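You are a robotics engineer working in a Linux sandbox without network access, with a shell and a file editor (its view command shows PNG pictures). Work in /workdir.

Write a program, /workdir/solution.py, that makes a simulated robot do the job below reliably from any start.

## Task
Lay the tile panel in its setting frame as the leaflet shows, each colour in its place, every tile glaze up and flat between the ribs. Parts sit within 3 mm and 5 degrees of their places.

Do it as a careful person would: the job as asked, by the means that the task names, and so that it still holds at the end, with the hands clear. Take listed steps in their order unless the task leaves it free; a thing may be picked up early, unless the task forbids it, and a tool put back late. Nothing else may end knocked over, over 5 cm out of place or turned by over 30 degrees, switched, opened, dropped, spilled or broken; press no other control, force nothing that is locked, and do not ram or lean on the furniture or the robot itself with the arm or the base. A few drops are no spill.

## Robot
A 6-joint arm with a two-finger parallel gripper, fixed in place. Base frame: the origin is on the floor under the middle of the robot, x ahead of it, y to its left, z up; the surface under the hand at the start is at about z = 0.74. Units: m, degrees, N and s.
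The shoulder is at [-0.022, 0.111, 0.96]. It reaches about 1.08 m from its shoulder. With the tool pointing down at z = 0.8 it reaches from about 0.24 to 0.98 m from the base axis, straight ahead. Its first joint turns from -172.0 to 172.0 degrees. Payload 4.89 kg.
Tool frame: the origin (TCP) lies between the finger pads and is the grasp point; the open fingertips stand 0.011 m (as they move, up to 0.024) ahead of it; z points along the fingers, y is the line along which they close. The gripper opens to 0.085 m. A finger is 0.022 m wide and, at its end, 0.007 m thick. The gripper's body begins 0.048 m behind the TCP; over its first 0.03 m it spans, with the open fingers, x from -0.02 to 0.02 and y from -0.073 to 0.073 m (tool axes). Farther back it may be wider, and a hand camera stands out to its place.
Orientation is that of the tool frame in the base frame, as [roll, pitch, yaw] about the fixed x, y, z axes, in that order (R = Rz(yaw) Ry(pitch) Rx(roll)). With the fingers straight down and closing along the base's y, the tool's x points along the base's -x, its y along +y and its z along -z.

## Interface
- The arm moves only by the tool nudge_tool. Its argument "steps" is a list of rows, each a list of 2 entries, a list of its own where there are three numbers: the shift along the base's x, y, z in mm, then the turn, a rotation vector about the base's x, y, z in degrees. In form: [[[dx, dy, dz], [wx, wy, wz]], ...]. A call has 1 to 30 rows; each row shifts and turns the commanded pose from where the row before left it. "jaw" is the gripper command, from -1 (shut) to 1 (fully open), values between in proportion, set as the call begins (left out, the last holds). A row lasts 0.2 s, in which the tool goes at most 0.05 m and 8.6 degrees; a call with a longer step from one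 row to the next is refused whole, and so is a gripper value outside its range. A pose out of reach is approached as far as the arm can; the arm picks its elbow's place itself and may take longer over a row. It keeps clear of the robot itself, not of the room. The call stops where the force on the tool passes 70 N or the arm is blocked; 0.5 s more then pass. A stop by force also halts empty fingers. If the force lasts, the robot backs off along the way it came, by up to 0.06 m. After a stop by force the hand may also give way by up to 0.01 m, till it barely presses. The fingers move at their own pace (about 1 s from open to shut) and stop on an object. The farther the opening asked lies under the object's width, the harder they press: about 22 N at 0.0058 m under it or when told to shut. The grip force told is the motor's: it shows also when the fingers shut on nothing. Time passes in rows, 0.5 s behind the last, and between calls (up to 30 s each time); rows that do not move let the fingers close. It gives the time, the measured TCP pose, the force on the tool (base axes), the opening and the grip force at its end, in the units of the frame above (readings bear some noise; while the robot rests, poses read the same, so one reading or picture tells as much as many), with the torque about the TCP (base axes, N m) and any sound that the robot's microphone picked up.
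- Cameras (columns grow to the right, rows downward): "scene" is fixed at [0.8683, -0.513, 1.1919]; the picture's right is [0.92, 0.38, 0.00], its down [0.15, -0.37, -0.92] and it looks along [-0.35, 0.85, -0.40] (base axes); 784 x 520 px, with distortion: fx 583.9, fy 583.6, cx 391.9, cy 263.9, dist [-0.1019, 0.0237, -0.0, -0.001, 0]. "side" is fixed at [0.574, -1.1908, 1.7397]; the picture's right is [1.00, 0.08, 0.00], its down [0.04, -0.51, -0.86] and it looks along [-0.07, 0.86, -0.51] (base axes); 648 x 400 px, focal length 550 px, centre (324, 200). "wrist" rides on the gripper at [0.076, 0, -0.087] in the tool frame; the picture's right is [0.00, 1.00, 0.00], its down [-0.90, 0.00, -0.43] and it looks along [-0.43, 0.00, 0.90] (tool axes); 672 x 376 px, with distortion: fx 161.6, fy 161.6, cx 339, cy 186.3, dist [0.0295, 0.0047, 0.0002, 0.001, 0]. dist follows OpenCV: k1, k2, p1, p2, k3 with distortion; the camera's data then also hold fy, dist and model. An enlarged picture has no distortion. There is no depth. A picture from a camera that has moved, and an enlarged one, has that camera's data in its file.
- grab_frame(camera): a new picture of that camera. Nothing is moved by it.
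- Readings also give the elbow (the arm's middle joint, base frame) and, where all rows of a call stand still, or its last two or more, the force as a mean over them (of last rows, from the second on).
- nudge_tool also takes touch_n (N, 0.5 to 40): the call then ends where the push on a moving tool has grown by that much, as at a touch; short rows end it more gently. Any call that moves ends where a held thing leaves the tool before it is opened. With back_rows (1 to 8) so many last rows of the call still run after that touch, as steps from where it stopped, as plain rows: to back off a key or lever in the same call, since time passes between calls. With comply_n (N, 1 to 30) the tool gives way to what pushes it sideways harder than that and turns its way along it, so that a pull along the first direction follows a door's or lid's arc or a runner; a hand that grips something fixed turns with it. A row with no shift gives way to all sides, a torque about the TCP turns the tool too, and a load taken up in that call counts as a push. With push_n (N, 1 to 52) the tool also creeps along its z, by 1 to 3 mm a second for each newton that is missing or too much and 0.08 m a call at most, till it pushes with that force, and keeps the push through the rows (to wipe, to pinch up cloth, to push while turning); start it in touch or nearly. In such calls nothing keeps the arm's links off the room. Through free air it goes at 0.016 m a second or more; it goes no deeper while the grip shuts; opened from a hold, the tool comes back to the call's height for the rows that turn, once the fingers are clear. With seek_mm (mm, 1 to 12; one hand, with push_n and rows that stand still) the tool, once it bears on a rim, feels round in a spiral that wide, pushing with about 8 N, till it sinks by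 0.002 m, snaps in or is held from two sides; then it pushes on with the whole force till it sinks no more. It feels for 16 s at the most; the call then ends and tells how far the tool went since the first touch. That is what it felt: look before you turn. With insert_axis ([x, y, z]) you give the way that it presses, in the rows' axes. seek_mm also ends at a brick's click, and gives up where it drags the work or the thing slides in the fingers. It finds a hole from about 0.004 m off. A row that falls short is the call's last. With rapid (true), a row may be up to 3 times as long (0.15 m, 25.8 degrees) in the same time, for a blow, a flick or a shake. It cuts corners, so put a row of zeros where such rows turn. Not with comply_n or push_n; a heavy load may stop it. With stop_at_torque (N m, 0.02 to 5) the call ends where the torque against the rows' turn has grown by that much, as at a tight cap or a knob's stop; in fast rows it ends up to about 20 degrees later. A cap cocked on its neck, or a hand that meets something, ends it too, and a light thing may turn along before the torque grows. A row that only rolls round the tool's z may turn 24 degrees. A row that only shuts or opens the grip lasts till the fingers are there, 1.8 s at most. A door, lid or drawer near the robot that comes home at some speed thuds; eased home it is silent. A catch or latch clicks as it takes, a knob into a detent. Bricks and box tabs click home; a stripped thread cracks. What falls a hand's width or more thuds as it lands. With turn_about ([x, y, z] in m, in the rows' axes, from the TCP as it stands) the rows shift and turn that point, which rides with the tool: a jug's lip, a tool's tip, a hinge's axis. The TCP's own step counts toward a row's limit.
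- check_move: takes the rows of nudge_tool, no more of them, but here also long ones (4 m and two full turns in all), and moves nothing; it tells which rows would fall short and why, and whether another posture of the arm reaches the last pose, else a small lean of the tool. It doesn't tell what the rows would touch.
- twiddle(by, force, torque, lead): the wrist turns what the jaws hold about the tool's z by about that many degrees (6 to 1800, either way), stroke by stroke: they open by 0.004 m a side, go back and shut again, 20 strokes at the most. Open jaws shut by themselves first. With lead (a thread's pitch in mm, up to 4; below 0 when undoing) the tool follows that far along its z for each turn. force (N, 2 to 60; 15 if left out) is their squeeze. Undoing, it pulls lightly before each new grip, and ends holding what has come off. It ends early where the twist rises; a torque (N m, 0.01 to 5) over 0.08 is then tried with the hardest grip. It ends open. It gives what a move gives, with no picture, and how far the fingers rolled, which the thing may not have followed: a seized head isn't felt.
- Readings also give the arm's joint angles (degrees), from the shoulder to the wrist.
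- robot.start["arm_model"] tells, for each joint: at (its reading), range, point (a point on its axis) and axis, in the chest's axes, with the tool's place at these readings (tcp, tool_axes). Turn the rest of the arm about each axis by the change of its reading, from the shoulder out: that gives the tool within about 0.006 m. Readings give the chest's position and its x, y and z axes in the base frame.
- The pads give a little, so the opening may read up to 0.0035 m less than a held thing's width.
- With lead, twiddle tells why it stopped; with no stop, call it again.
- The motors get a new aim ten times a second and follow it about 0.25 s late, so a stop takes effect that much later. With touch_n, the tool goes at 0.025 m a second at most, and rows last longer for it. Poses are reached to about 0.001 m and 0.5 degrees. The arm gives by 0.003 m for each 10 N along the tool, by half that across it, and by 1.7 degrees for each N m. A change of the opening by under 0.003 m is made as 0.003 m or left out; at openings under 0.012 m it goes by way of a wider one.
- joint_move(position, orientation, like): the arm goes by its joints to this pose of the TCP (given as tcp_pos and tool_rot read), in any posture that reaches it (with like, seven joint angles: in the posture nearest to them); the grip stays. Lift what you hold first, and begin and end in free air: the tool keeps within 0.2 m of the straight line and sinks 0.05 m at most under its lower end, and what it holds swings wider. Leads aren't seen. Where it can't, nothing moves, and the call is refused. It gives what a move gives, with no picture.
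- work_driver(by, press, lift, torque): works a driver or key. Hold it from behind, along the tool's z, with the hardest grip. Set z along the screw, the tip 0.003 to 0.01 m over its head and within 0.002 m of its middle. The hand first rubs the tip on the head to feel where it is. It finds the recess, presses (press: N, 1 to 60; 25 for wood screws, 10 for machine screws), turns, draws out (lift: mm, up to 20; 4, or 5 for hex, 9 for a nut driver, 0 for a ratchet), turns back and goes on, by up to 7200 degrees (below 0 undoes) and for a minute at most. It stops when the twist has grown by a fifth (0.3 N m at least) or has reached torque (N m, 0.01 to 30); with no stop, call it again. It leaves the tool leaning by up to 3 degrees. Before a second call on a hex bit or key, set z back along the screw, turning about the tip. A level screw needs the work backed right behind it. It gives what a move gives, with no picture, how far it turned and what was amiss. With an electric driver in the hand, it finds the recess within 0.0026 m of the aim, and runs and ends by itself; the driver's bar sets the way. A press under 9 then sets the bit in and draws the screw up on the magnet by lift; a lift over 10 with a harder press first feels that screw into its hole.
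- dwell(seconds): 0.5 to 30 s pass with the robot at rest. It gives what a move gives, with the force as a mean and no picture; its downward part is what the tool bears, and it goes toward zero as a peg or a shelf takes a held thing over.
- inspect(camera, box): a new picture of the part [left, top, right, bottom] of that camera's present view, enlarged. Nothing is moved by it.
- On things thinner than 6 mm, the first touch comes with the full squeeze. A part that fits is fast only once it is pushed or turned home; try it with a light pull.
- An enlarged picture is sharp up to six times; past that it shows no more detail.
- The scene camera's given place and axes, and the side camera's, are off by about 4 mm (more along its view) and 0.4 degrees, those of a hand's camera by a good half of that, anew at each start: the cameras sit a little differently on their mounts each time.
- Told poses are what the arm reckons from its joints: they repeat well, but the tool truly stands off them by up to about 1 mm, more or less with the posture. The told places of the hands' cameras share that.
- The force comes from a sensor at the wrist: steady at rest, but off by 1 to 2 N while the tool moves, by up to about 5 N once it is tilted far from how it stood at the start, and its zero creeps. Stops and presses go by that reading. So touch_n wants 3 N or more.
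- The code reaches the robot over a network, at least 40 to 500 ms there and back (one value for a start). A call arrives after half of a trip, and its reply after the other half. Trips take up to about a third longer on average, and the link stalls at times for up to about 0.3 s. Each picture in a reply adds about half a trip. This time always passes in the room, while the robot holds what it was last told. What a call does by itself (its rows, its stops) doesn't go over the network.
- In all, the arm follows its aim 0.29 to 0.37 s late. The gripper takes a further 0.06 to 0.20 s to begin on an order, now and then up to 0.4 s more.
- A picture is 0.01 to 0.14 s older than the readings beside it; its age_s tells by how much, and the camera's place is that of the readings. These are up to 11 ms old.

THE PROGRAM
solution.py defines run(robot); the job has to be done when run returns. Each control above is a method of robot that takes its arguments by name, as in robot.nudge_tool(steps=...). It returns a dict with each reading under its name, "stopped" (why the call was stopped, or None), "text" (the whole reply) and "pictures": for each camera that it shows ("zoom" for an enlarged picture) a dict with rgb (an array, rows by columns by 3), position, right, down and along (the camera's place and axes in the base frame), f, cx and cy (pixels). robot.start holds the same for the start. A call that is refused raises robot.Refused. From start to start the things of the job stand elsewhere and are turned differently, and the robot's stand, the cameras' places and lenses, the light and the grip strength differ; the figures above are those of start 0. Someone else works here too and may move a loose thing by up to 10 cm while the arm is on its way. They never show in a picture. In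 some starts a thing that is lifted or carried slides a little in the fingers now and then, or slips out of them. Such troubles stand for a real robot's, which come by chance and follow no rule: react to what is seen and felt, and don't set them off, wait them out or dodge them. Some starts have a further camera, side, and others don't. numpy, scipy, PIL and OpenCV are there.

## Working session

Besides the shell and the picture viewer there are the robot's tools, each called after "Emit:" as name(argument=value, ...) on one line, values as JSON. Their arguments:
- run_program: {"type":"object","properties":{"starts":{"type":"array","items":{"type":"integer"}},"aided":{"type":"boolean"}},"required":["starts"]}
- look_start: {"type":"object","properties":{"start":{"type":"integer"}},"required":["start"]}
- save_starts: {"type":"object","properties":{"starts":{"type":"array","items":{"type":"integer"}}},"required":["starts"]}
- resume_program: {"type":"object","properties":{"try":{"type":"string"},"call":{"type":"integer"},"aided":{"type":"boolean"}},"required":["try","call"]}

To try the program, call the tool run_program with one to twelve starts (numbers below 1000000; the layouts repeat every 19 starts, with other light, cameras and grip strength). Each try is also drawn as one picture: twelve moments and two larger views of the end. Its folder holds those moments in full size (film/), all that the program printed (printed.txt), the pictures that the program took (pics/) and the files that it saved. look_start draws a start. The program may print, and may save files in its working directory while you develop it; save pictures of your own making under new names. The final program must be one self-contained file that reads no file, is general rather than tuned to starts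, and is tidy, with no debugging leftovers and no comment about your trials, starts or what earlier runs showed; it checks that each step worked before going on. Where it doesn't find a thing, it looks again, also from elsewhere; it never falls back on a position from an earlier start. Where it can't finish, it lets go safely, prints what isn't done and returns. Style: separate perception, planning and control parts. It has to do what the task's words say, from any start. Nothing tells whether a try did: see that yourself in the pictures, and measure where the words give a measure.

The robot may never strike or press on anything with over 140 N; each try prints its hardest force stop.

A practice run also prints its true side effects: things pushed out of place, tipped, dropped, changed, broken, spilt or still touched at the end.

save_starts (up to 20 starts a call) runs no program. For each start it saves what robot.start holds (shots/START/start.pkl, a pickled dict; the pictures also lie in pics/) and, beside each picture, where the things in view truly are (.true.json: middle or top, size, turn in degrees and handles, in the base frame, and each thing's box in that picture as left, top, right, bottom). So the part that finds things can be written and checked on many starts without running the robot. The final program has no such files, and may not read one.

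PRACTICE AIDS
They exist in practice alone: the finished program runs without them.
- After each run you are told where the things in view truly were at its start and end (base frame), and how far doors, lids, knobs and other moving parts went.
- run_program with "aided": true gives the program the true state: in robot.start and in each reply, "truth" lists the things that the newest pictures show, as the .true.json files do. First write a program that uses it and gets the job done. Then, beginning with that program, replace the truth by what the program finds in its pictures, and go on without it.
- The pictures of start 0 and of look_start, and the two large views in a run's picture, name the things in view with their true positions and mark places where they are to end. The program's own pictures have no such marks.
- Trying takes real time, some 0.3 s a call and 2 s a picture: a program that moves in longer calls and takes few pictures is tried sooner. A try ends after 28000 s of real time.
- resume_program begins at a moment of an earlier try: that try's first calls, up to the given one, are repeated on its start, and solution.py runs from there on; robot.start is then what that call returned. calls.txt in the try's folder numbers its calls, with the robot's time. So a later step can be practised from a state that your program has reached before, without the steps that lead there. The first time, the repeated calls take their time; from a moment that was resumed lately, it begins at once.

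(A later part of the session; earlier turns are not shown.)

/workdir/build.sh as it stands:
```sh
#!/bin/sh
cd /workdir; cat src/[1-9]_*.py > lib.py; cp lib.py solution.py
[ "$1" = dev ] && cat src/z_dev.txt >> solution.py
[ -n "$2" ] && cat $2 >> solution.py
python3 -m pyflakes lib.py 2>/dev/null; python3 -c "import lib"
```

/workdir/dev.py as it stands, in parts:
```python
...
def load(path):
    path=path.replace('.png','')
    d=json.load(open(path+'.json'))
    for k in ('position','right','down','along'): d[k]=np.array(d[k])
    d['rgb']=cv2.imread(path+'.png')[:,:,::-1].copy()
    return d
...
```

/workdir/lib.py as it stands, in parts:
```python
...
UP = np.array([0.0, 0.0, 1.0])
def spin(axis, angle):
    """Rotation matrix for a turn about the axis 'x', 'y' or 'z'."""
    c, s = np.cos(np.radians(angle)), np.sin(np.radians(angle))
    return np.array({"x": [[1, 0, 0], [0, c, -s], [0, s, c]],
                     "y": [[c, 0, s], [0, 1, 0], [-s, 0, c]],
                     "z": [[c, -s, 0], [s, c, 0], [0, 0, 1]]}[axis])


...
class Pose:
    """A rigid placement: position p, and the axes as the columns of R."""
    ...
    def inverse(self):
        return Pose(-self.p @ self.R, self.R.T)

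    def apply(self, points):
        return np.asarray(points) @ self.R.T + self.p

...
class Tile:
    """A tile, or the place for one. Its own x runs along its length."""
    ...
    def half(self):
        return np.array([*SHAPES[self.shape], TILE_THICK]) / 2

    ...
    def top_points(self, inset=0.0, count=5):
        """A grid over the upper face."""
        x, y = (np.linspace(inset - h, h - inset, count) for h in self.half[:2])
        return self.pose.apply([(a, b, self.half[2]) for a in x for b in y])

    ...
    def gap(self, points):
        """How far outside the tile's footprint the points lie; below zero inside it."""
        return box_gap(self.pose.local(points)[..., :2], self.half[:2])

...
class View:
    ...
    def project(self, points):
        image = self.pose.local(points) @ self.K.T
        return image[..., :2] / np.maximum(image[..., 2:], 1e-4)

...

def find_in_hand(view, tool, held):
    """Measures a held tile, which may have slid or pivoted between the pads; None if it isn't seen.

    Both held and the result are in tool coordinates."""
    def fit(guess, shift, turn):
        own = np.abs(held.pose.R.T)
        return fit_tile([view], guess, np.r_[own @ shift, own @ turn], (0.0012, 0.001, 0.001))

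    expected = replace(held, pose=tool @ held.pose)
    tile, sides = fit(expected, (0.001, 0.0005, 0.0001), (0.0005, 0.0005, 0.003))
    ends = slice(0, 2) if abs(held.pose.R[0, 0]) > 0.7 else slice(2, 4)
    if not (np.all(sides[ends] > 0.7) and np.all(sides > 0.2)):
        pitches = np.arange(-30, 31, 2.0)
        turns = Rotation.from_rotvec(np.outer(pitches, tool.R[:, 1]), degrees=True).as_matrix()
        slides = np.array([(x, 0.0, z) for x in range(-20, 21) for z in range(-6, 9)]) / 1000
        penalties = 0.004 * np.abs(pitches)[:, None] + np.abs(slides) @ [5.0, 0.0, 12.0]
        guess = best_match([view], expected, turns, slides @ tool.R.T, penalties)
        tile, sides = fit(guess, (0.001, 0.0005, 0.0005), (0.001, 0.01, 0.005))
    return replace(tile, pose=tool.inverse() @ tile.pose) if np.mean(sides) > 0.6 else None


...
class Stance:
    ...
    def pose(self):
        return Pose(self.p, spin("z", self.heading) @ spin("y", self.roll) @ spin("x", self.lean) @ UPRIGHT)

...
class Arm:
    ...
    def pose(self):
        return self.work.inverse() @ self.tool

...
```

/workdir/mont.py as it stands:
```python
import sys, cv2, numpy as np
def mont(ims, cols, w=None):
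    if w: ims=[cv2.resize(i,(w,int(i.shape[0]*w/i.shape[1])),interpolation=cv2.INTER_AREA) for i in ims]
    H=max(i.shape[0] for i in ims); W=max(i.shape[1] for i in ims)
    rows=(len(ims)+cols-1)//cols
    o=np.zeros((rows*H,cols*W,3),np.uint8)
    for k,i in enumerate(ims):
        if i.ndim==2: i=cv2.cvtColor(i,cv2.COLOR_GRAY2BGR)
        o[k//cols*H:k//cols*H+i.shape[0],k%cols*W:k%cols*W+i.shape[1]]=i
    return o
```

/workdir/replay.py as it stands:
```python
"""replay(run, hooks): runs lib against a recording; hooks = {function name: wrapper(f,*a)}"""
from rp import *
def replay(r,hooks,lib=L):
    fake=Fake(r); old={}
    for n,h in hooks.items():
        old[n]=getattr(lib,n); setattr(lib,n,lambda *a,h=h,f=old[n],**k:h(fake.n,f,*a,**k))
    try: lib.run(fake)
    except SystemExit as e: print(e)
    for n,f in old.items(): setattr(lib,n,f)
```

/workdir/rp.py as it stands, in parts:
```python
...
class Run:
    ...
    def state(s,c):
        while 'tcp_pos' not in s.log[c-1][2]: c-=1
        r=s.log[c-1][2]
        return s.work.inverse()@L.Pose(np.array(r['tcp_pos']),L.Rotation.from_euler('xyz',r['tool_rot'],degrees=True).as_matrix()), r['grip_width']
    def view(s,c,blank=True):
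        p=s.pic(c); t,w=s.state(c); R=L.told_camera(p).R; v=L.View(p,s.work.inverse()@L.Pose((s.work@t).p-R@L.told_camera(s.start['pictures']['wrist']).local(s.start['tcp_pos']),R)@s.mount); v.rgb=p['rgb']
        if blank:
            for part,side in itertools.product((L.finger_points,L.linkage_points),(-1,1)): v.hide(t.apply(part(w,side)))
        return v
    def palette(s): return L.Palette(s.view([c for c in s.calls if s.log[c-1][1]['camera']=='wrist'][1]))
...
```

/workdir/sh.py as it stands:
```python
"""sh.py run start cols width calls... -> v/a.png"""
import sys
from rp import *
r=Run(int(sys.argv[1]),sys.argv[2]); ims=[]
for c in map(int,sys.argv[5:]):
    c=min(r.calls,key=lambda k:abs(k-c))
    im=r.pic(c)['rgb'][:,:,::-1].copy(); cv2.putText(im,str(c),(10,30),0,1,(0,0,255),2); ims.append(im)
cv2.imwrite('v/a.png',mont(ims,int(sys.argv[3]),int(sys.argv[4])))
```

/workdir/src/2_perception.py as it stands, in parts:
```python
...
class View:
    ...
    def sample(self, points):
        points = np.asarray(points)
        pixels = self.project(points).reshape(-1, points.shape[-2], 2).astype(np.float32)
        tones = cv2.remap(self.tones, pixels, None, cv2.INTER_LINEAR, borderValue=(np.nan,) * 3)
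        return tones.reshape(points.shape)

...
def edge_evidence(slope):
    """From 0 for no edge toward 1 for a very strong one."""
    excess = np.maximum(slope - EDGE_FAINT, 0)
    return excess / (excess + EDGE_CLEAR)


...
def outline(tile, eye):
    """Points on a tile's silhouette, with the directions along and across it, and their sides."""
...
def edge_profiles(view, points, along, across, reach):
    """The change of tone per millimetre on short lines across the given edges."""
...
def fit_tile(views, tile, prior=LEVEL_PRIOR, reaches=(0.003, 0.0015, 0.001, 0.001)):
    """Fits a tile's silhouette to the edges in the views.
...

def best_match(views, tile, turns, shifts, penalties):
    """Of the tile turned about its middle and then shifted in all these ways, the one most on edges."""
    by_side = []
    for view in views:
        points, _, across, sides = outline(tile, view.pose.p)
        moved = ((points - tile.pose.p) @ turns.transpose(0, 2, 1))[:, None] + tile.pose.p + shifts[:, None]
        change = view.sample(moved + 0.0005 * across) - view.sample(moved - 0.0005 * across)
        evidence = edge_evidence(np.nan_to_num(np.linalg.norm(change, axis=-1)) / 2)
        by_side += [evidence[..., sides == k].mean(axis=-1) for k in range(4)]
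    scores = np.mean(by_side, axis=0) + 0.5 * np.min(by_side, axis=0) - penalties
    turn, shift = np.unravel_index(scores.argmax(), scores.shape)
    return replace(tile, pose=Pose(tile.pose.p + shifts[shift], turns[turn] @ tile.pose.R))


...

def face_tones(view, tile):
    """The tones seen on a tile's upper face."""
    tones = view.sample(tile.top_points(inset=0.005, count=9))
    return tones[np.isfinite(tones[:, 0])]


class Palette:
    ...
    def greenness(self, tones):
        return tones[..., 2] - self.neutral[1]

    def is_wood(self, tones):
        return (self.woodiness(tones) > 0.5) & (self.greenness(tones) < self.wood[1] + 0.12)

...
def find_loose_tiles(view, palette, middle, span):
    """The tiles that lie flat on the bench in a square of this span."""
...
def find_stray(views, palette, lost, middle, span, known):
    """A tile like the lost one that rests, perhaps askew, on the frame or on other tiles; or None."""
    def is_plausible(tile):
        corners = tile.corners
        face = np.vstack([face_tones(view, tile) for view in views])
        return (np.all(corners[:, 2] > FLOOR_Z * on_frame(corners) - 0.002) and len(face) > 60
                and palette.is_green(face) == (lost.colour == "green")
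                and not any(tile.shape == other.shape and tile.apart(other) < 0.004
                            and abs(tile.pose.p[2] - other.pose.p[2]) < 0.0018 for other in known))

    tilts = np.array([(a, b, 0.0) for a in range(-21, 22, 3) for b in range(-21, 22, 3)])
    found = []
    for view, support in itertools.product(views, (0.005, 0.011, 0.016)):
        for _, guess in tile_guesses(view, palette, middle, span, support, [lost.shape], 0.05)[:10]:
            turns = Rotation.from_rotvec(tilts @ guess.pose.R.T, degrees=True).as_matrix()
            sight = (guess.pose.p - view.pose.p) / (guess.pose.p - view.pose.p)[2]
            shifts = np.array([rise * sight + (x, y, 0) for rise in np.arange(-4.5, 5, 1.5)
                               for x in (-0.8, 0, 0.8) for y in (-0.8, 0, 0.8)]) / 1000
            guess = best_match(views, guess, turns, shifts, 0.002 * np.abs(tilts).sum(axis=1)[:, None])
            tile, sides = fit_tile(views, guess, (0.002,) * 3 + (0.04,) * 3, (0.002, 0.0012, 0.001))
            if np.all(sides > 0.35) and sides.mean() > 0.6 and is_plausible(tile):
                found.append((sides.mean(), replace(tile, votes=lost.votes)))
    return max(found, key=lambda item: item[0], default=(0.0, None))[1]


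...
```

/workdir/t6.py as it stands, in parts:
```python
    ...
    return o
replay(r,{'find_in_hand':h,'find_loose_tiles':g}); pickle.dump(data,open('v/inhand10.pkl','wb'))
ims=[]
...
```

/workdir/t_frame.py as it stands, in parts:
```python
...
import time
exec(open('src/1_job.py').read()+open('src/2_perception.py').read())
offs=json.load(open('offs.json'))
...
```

View /workdir/v/a.png

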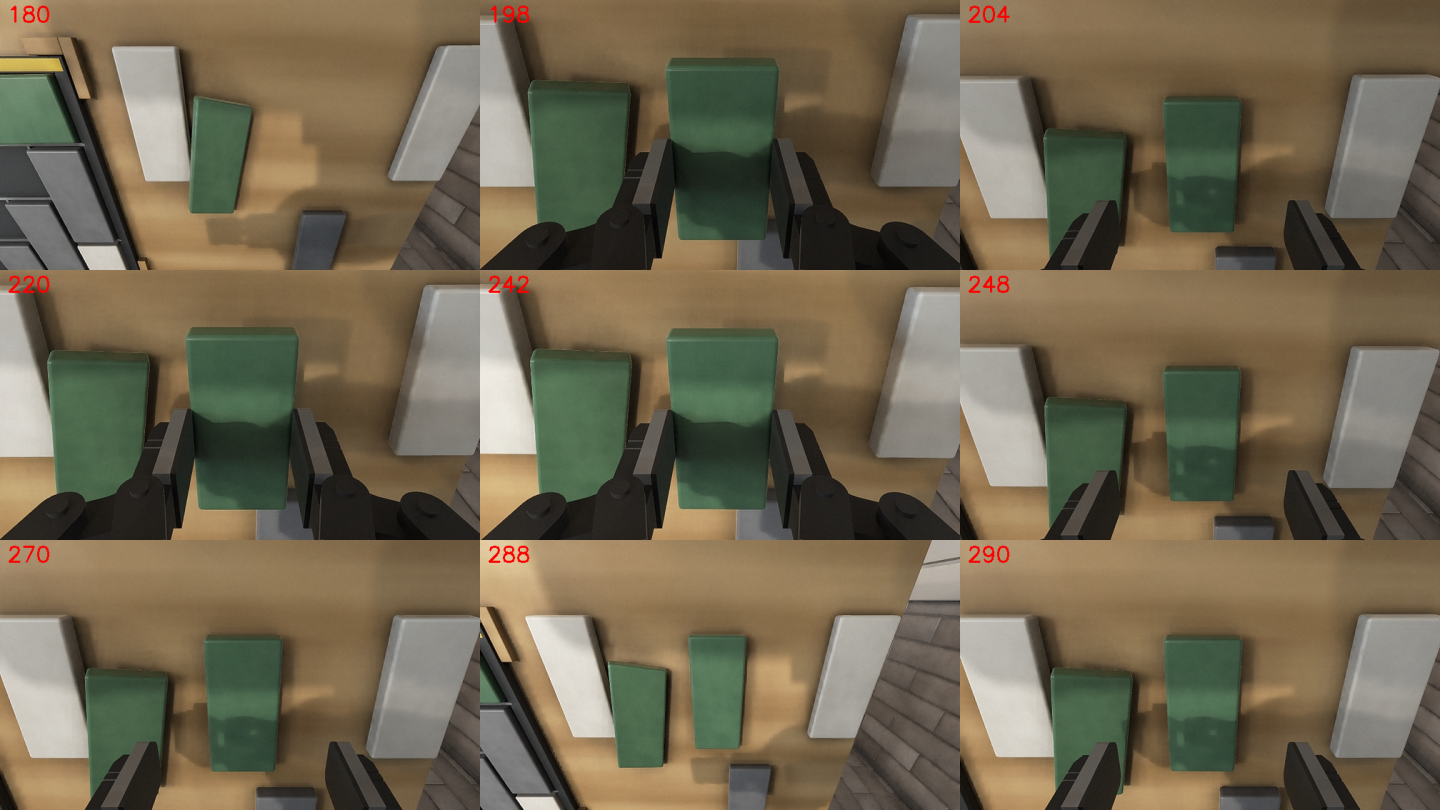

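```bash
cd /workdir
cat > t10.py <<'E'
from replay import *
out=[]
for n,p,R,shape,col,hp,hR in pickle.load(open('v/inhand10.pkl','rb')): out.append((10,0,n,p,R,shape,col,hp,hR))
for st in (0,13):
    r=Run(12,st)
    def h(n,f,view,tool,held):
        t=f(view,tool,held)
        if t is not None and n!=323 and (st==0 or n<200 or n in(276,318)): out.append((12,st,n,tool.p,tool.R,t.shape,t.colour,t.pose.p,t.pose.R))
        return t
    replay(r,{'find_in_hand':h})
pickle.dump(out,open('v/inhand.pkl','wb')); print(len(out))
E
python3 t10.py 2>&1 | tail -3
cat > t7.py <<'E'
from rp import *
import sys,time
runs={}; bad=0; tot=0; errs=[]; t0=time.time()
for rn,st,n,p,R,shape,col,hp,hR in pickle.load(open('v/inhand.pkl','rb')):
    r=runs.get((rn,st)) or runs.setdefault((rn,st),Run(rn,st))
    v=r.view(n,False); tool=L.Pose(p,R); h=L.Tile(shape,L.Pose(hp,hR),(col,)); o=''
    for dx,dz,pitch in ((0.5,0.2,0),(3,0,0),(-4,-2,0),(6,-1,6),(-2,-1,-10),(0,-2,4)):
        g=L.replace(h,pose=L.Pose(hp+np.array([dx,0,dz])/1e3,L.spin('y',pitch)@hR)); f=L.find_in_hand(v,tool,g); tot+=1
        if f is None: o+=f' | {dx,dz,pitch} None'; bad+=1; continue
        d=(f.pose.p-hp)*1e3; w=L.Rotation.from_matrix(f.pose.R@hR.T).as_rotvec(degrees=True)
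        if abs(d[0])>1.1 or abs(d[2])>1.2 or abs(w[1])>(2 if shape=='long' else 4): o+=f' | {dx,dz,pitch} {d[0]:+.1f} {d[2]:+.1f} {w[1]:+.1f}'; bad+=1
        else: errs.append((dx==.5,d[0],d[2],w[1]))
    if o and len(sys.argv)>1: print(rn,st,n,col,shape,o)
e=np.array(errs); print('bad',bad,'of',tot,'still rms',np.sqrt((e[e[:,0]==1,1:]**2).mean(0)),'slid mean',e[e[:,0]==0,1:].mean(0),'sd',e[e[:,0]==0,1:].std(0),f'{(time.time()-t0)/tot:.2f}s')
E
python3 t7.py
```

```text
Not done: the arm could not go its way (stopped in row 1: the held thing left the tool; the commanded pose is now the measured one). 15 of 19 tiles are not laid.
58
bad 124 of 348 still rms [0.293 0.152 0.176] slid mean [ 0.153 -0.283  0.18 ] sd [0.303 0.407 0.591] 0.03s
```

```bash
cd /workdir && cat > t11.py <<'E'
from rp import *
runs={}; rows=[]
import matplotlib; matplotlib.use('Agg')
E
python3 -c "import matplotlib" 2>&1 | tail -1
cat > t11.py <<'E'
from rp import *
runs={}; rows=[]
for rn,st,n,p,R,shape,col,hp,hR in pickle.load(open('v/inhand.pkl','rb'))[19:]:
    r=runs.get((rn,st)) or runs.setdefault((rn,st),Run(rn,st))
    v=r.view(n,False); tool=L.Pose(p,R)
    # top-plane rectified strip, tool x along columns
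    top=hp[2]-0.0055; half=0.04 if shape=='long' else 0.019
    xs=np.arange(-0.055,0.055,0.00025)+hp[0]; ys=np.arange(-0.026,0.026,0.00025)
    P=np.stack([*np.meshgrid(xs,ys),np.full((len(ys),len(xs)),top)],-1)
    px=v.project(tool.apply(P)).astype(np.float32)
    rows.append(cv2.remap(v.rgb[:,:,::-1].copy(),px,None,cv2.INTER_LINEAR))
cv2.imwrite('v/a.png',mont(rows[:24],4,380))
E
python3 t11.py
```

```text
ModuleNotFoundError: No module named 'matplotlib'
```

View /workdir/v/a.png

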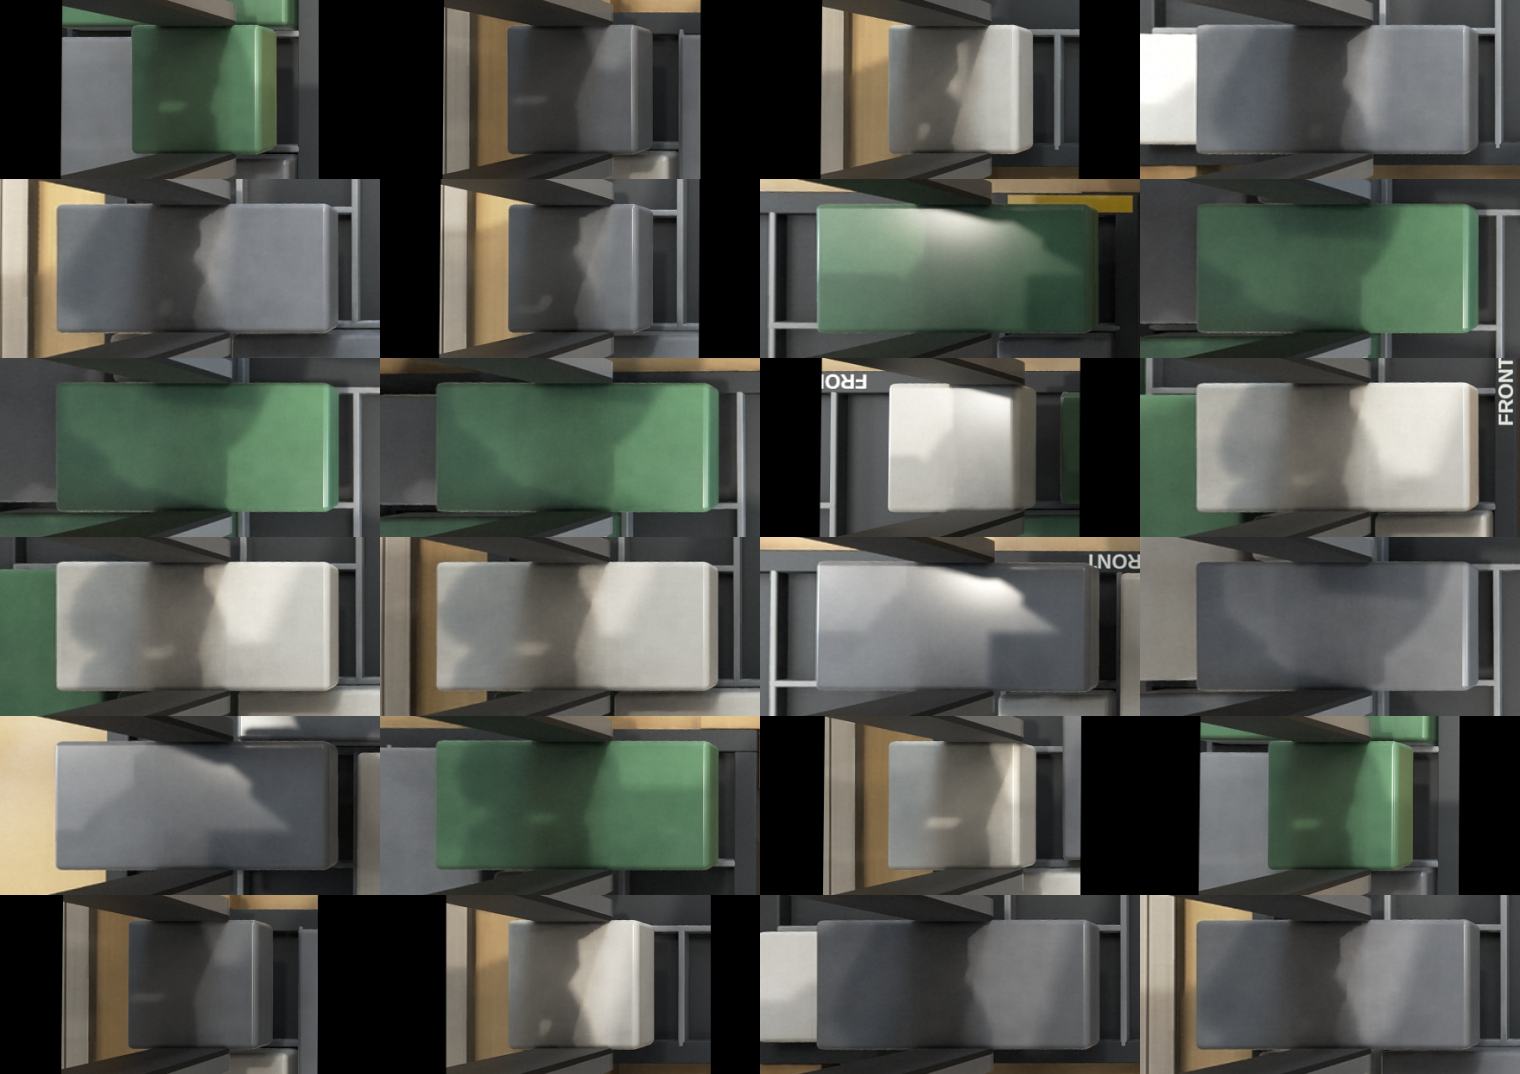

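```bash
cd /workdir && python3 - <<'E'
s=open('src/2_perception.py').read()
a=s.index('def best_match('); b=s.index('def face_tones(')
new='''def best_matches(views, tile, turns, shifts, penalties, count):
    """Of the tile turned about its middle and then shifted in all these ways, those most on edges."""
    by_side = []
    for view in views:
        points, _, across, sides = outline(tile, view.pose.p)
        moved = ((points - tile.pose.p) @ turns.transpose(0, 2, 1))[:, None] + tile.pose.p + shifts[:, None]
        change = view.sample(moved + 0.0005 * across) - view.sample(moved - 0.0005 * across)
        evidence = edge_evidence(np.nan_to_num(np.linalg.norm(change, axis=-1)) / 2)
        by_side += [evidence[..., sides == k].mean(axis=-1) for k in range(4)]
    scores = np.mean(by_side, axis=0) + 0.5 * np.min(by_side, axis=0) - penalties
    matches = []
    for turn, shift in zip(*np.unravel_index(np.argsort(-scores, axis=None)[:30 * count], scores.shape)):
        match = replace(tile, pose=Pose(tile.pose.p + shifts[shift], turns[turn] @ tile.pose.R))
        if all(np.abs(match.corners - other.corners).max() > 0.0022 for other in matches):
            matches.append(match)
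    return matches[:count]


def likeness(view, tile):
    """How well a view bears a tile out: edges all round it and none across its face."""
    def evidence(points, along, across, reach):
        slopes = edge_profiles(view, points, along, across, reach)[1][:, 4:-4]
        return edge_evidence(np.nan_to_num(slopes))

    points, along, across, sides = outline(tile, view.pose.p)
    border = evidence(points, along, across, 0.0002).max(axis=1)
    border = [border[sides == k].mean() for k in range(4)]
    lines = 0.0
    for axis in (0, 1):
        spots = np.outer((-0.7, -0.35, 0.0, 0.35, 0.7), tile.half * np.eye(3)[1 - axis]) + tile.half[2] * UP
        along, across = (np.tile(tile.pose.R[:, k], (5, 1)) for k in (1 - axis, axis))
        inside = evidence(tile.pose.apply(spots), along, across, tile.half[axis] - 0.003)
        lines = max(lines, np.sort(inside, axis=0)[1].max())
    return np.mean(border) + W[0] * np.min(border) - W[1] * lines


W = [0.5, 0.5, 0.1, 1.0]


def find_in_hand(view, tool, held):
    """Measures a held tile, which may have slid or pivoted between the pads; None if it isn't seen.

    Both held and the result are in tool coordinates."""
    def fit(guess, shift, turn):
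        own = np.abs(held.pose.R.T)
        return fit_tile([view], guess, np.r_[own @ shift, own @ turn], (0.0012, 0.001, 0.001))

    expected = replace(held, pose=tool @ held.pose)
    pitches = np.arange(-30, 31, 2.0)
    turns = Rotation.from_rotvec(np.outer(pitches, tool.R[:, 1]), degrees=True).as_matrix()
    slides = np.array([(x, 0.0, z) for x in range(-16, 17) for z in range(-4, 7)]) / 1000
    penalties = 0.004 * np.abs(pitches)[:, None] + np.abs(slides) @ [5.0, 0.0, 12.0]
    fits = [fit(expected, (0.001, 0.0005, 0.0001), (0.0005, 0.0005, 0.003))]
    fits += [fit(guess, (0.001, 0.0005, 0.0005), (0.001, 0.01, 0.005))
             for guess in best_matches([view], expected, turns, slides @ tool.R.T, penalties, 12)]
    scores = [likeness(view, tile) - W[3] * 10 * np.abs(tile.corners - expected.corners).max() for tile, _ in fits]
    scores[0] += W[2]
    tile, sides = fits[int(np.argmax(scores))]
    return replace(tile, pose=tool.inverse() @ tile.pose) if np.mean(sides) > 0.6 else None


'''
s=s[:a]+new+s[b:]
s=s.replace("guess = best_match(views, guess, turns, shifts, 0.002 * np.abs(tilts).sum(axis=1)[:, None])","guess = best_matches(views, guess, turns, shifts, 0.002 * np.abs(tilts).sum(axis=1)[:, None], 1)[0]")
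open('src/2_perception.py','w').write(s)
E
./build.sh dev; python3 t7.py v | cut -c1-200 | tail -40
```

```text
10 0 198 white long  | (6, -1, 6) +0.3 -1.9 +1.9 | (0, -2, 4) -1.6 -1.7 +4.0
10 0 214 white long  | (6, -1, 6) +0.2 -2.0 +1.7 | (0, -2, 4) -2.0 -1.7 +4.0
10 0 246 grey long  | (0, -2, 4) +0.6 -1.2 +0.9
10 0 268 grey long  | (-4, -2, 0) -5.0 +0.8 +5.3 | (6, -1, 6) -5.1 +0.9 +5.2 | (-2, -1, -10) -6.6 +3.7 +3.0 | (0, -2, 4) -5.1 +0.9 +5.3
10 0 280 grey long  | (0, -2, 4) -1.2 -1.7 +4.0
10 0 307 grey long  | (-4, -2, 0) -0.9 +2.7 -2.0 | (-2, -1, -10) -0.8 +2.6 -1.9 | (0, -2, 4) +1.2 -1.9 +2.6
10 0 325 green long  | (3, 0, 0) +0.5 -1.6 +1.2 | (0, -2, 4) -1.6 -1.7 +4.0
10 0 341 white square  | (3, 0, 0) -4.6 +1.3 +10.3 | (-4, -2, 0) -4.3 +0.9 +11.4 | (6, -1, 6) -4.3 +0.8 +11.4 | (-2, -1, -10) -4.6 +1.4 +10.3 | (0, -2, 4) -4.3 +0.8 +11.4
10 0 359 green square  | (6, -1, 6) +1.7 -1.1 +1.5 | (0, -2, 4) +2.0 -2.0 +4.0
10 0 379 grey square  | (0, -2, 4) +0.7 -2.0 +4.0
12 0 38 white square  | (0, -2, 4) +1.0 -2.0 +4.0
12 0 72 grey long  | (0, -2, 4) -1.2 -1.5 +4.0
12 0 89 grey square  | (6, -1, 6) +0.9 -1.3 +1.7 | (0, -2, 4) +1.1 -2.1 +4.0
12 0 197 white long  | (6, -1, 6) +0.5 -1.3 +1.6 | (0, -2, 4) -1.1 -1.6 +4.0
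12 0 217 white long  | (-4, -2, 0) +0.7 -1.7 +1.7 | (0, -2, 4) -1.1 -1.7 +4.0
12 0 252 grey long  | (0, -2, 4) +0.7 -1.3 +1.0
12 0 273 grey long  | (-4, -2, 0) -3.0 +1.0 +2.7 | (0, -2, 4) -3.0 +1.0 +2.7
12 0 306 green long  | (0, -2, 4) +0.5 -1.4 +1.8
12 0 322 white square  | (3, 0, 0) -3.3 +0.4 +10.5 | (-4, -2, 0) -3.3 +0.4 +10.5 | (6, -1, 6) -3.4 +0.5 +10.4 | (-2, -1, -10) -3.6 +0.7 +10.3 | (0, -2, 4) -3.4 +0.4 +10.4
12 0 342 green square  | (3, 0, 0) +0.8 -1.2 +1.6 | (0, -2, 4) +1.0 -2.0 +4.0
12 0 359 grey square  | (3, 0, 0) -1.5 +2.3 -2.7 | (6, -1, 6) -1.3 +2.0 -2.6 | (-2, -1, -10) -2.6 -0.4 +11.9 | (0, -2, 4) +1.0 -2.0 +4.0
12 13 38 white square  | (0, -2, 4) +0.9 -2.0 +4.0
12 13 55 grey long  | (0, -2, 4) -1.1 -1.7 +4.0
12 13 76 grey long  | (6, -1, 6) +0.7 -1.4 +1.1 | (0, -2, 4) -1.2 -1.7 +4.0
12 13 92 grey square  | (-4, -2, 0) -1.3 +2.0 -2.6 | (0, -2, 4) +1.0 -2.1 +4.0
12 13 109 green long  | (0, -2, 4) -1.3 -1.6 +4.0
12 13 122 green long  | (6, -1, 6) -2.5 +0.0 +3.4 | (-2, -1, -10) -2.8 +0.6 +2.7 | (0, -2, 4) -1.3 -1.5 +4.0
12 13 127 green long  | (-4, -2, 0) -2.8 +0.7 +2.7 | (6, -1, 6) -2.8 +0.7 +2.7 | (-2, -1, -10) -2.8 +0.6 +2.7 | (0, -2, 4) -1.3 -1.6 +4.0
12 13 132 green long  | (0, -2, 4) -1.1 -1.6 +4.0
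12 13 146 green long  | (-4, -2, 0) +1.2 -1.2 +0.2 | (6, -1, 6) +1.2 -1.1 +0.1 | (-2, -1, -10) +1.1 -1.1 +0.1 | (0, -2, 4) -1.3 -1.6 +4.0
12 13 151 green long  | (0, -2, 4) -1.2 -1.6 +4.0
12 13 156 green long  | (0, -2, 4) -1.2 -1.6 +4.0
12 13 168 green long  | (0, -2, 4) -0.7 -1.9 +4.0
12 13 173 green long  | (0, -2, 4) -0.6 -2.0 +4.0
12 13 188 green long  | (6, -1, 6) +1.0 -1.8 +1.4 | (0, -2, 4) +1.0 -1.8 +1.4
12 13 193 green long  | (0, -2, 4) -0.7 -1.9 +4.0
12 13 198 green long  | (0, -2, 4) -1.2 -1.6 +4.0
12 13 276 green long  | (0, -2, 4) -0.8 -1.9 +4.0
12 13 318 green long  | (-4, -2, 0) -2.7 +0.0 +3.5 | (0, -2, 4) -1.4 -1.6 +4.0
bad 86 of 348 still rms [0.271 0.153 0.003] slid mean [ 0.156 -0.271  0.151] sd [0.299 0.49  0.829] 0.23s
```

```bash
cd /workdir && sed -i 's/,(0,-2,4))/)/; s/^import sys,time/import sys,time,os\nif os.environ.get("W"): L.W[:]=eval(os.environ["W"])/; s/abs(d\[0\])>1.1 or abs(d\[2\])>1.2/abs(d[0])>1.5 or abs(d[2])>2.1/; s/(2 if shape==.long. else 4)/(3 if shape=="long" else 5)/' t7.py && for w in "0.5,0.5,0.1,1" "0.5,1,0.1,1" "0.2,1,0.1,1" "0.5,1.5,0.15,1"; do echo $w; W=$w python3 t7.py & [ "$w" = "0.5,1,0.1,1" ] && wait; done; wait
```

```text
0.5,0.5,0.1,1
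0.5,1,0.1,1
bad 31 of 290 still rms [0.268 0.153 0.003] slid mean [ 0.138 -0.253  0.108] sd [0.4   0.688 0.95 ] 0.29s
bad 23 of 290 still rms [0.271 0.153 0.003] slid mean [ 0.166 -0.286  0.115] sd [0.393 0.65  0.902] 0.30s
0.2,1,0.1,1
0.5,1.5,0.15,1
bad 34 of 290 still rms [0.268 0.153 0.003] slid mean [ 0.13  -0.239  0.098] sd [0.412 0.712 0.957] 0.27s
bad 45 of 290 still rms [0.268 0.153 0.003] slid mean [ 0.123 -0.221  0.134] sd [0.444 0.743 0.862] 0.27s
```

```bash
cd /workdir && (W="0.5,0,0.1,1" python3 t7.py | sed 's/^/0: /') & (cd /workdir; W="0.5,0.3,0.1,1" python3 t7.py| sed 's/^/.3: /'); wait; cd /workdir; (W="0.5,0.3,0.06,0.5" python3 t7.py | sed 's/^/a: /') & (cd /workdir; W="1,0.5,0.1,1" python3 t7.py| sed 's/^/b: /'); wait
```

```text
0: bad 32 of 290 still rms [0.271 0.153 0.003] slid mean [ 0.163 -0.294  0.043] sd [0.381 0.644 1.009] 0.23s
.3: bad 18 of 290 still rms [0.271 0.153 0.003] slid mean [ 0.167 -0.287  0.089] sd [0.381 0.623 0.912] 0.23s
b: bad 23 of 290 still rms [0.271 0.153 0.003] slid mean [ 0.152 -0.269  0.068] sd [0.413 0.667 0.957] 0.23s
a: bad 21 of 290 still rms [0.271 0.153 0.003] slid mean [ 0.158 -0.27   0.05 ] sd [0.401 0.65  0.977] 0.23s
```

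```bash
cd /workdir && python3 - <<'E'
s=open('src/2_perception.py').read()
s=s.replace("W[0] * np.min(border) - W[1] * lines","0.5 * np.min(border) - 0.3 * lines").replace("W = [0.5, 0.5, 0.1, 1.0]\n\n\n","").replace("W[3] * 10 *","10 *").replace("scores[0] += W[2]","scores[0] += 0.1")
open('src/2_perception.py','w').write(s)
E
./build.sh dev; cat > t12.py <<'E'
from rp import *
res=[]
for rn,st in ((12,13),(12,0),(8,5),(8,6)):
    r=Run(rn,st); pal=r.palette()
    for c in [c for c in r.calls if 20<c<300 and r.log[c-1][1]['camera']=='wrist']:
        t,w=r.state(c)
        if abs(w-.0383)<.002: continue
        v=r.view(c); mid=t.p*[1,1,0]+([0,.05,0] if t.p[2]>.12 else [0,0,0])
        for f in L.find_loose_tiles(v,pal,mid,.44 if t.p[2]>.12 else .22):
            pts=f.top_points(inset=-0.014,count=25); pts=pts[f.gap(pts)>0.006]-[0,0,.011]; a=v.sample(pts); a=a[np.isfinite(a[:,0])]
            face=L.face_tones(v,f); g=pal.greenness(face)
            res.append((rn,st,c,f.kind,(f.pose.p[:2]*1e3).round(),round(L.likeness(v,f),2),round(pal.is_wood(a).mean(),2),round(float(np.std(g)),3),L.fit_tile([v],f)[1].round(2)))
print(len(res))
for k,sg in ((5,1),(6,1),(7,-1)):
    print(k,np.median([x[k] for x in res]))
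    for x in sorted(res,key=lambda x:sg*x[k])[:6]: print(x)
E
python3 t12.py
```

```text
198
5 1.025
(12, 13, 22, 'green long', array([-142.,  167.]), np.float32(0.48), np.float64(0.03), 0.109, array([1. , 1. , 0.8, 0.3]))
(8, 6, 28, 'grey square', array([413., 163.]), np.float32(0.58), np.float64(0.92), 0.006, array([1., 1., 1., 1.]))
(12, 0, 24, 'green square', array([-133.,  168.]), np.float32(0.63), np.float64(0.04), 0.077, array([0.75, 0.5 , 0.75, 0.75]))
(8, 6, 26, 'white square', array([265., 146.]), np.float32(0.74), np.float64(0.99), 0.004, array([1., 1., 1., 1.]))
(8, 6, 22, 'white square', array([-265.,  146.]), np.float32(0.78), np.float64(0.97), 0.006, array([1., 1., 1., 1.]))
(12, 13, 162, 'white long', array([-226.,  -55.]), np.float32(0.79), np.float64(1.0), 0.003, array([1., 1., 1., 1.]))
6 1.0
(12, 13, 22, 'green long', array([-142.,  167.]), np.float32(0.48), np.float64(0.03), 0.109, array([1. , 1. , 0.8, 0.3]))
(12, 0, 24, 'green square', array([-133.,  168.]), np.float32(0.63), np.float64(0.04), 0.077, array([0.75, 0.5 , 0.75, 0.75]))
(12, 13, 248, 'white long', array([-424.,  -55.]), np.float32(1.0), np.float64(0.65), 0.003, array([1., 1., 1., 1.]))
(12, 13, 226, 'white long', array([-424.,  -55.]), np.float32(0.99), np.float64(0.66), 0.003, array([1., 1., 1., 1.]))
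(12, 13, 22, 'white long', array([-423.,  -55.]), np.float32(1.36), np.float64(0.67), 0.003, array([1., 1., 1., 1.]))
(12, 13, 28, 'grey long', array([424., -55.]), np.float32(1.17), np.float64(0.67), 0.003, array([1., 1., 1., 1.]))
7 0.005
(12, 13, 22, 'green long', array([-142.,  167.]), np.float32(0.48), np.float64(0.03), 0.109, array([1. , 1. , 0.8, 0.3]))
(12, 0, 24, 'green square', array([-133.,  168.]), np.float32(0.63), np.float64(0.04), 0.077, array([0.75, 0.5 , 0.75, 0.75]))
(12, 0, 26, 'green long', array([358., -54.]), np.float32(1.09), np.float64(1.0), 0.056, array([1., 1., 1., 1.]))
(8, 6, 26, 'green long', array([357., -55.]), np.float32(1.04), np.float64(1.0), 0.055, array([1., 1., 1., 1.]))
(12, 13, 26, 'green long', array([358., -55.]), np.float32(1.09), np.float64(1.0), 0.048, array([1., 1., 1., 1.]))
(8, 5, 26, 'green long', array([359., -54.]), np.float32(1.04), np.float64(1.0), 0.04, array([1., 1., 1., 1.]))
```

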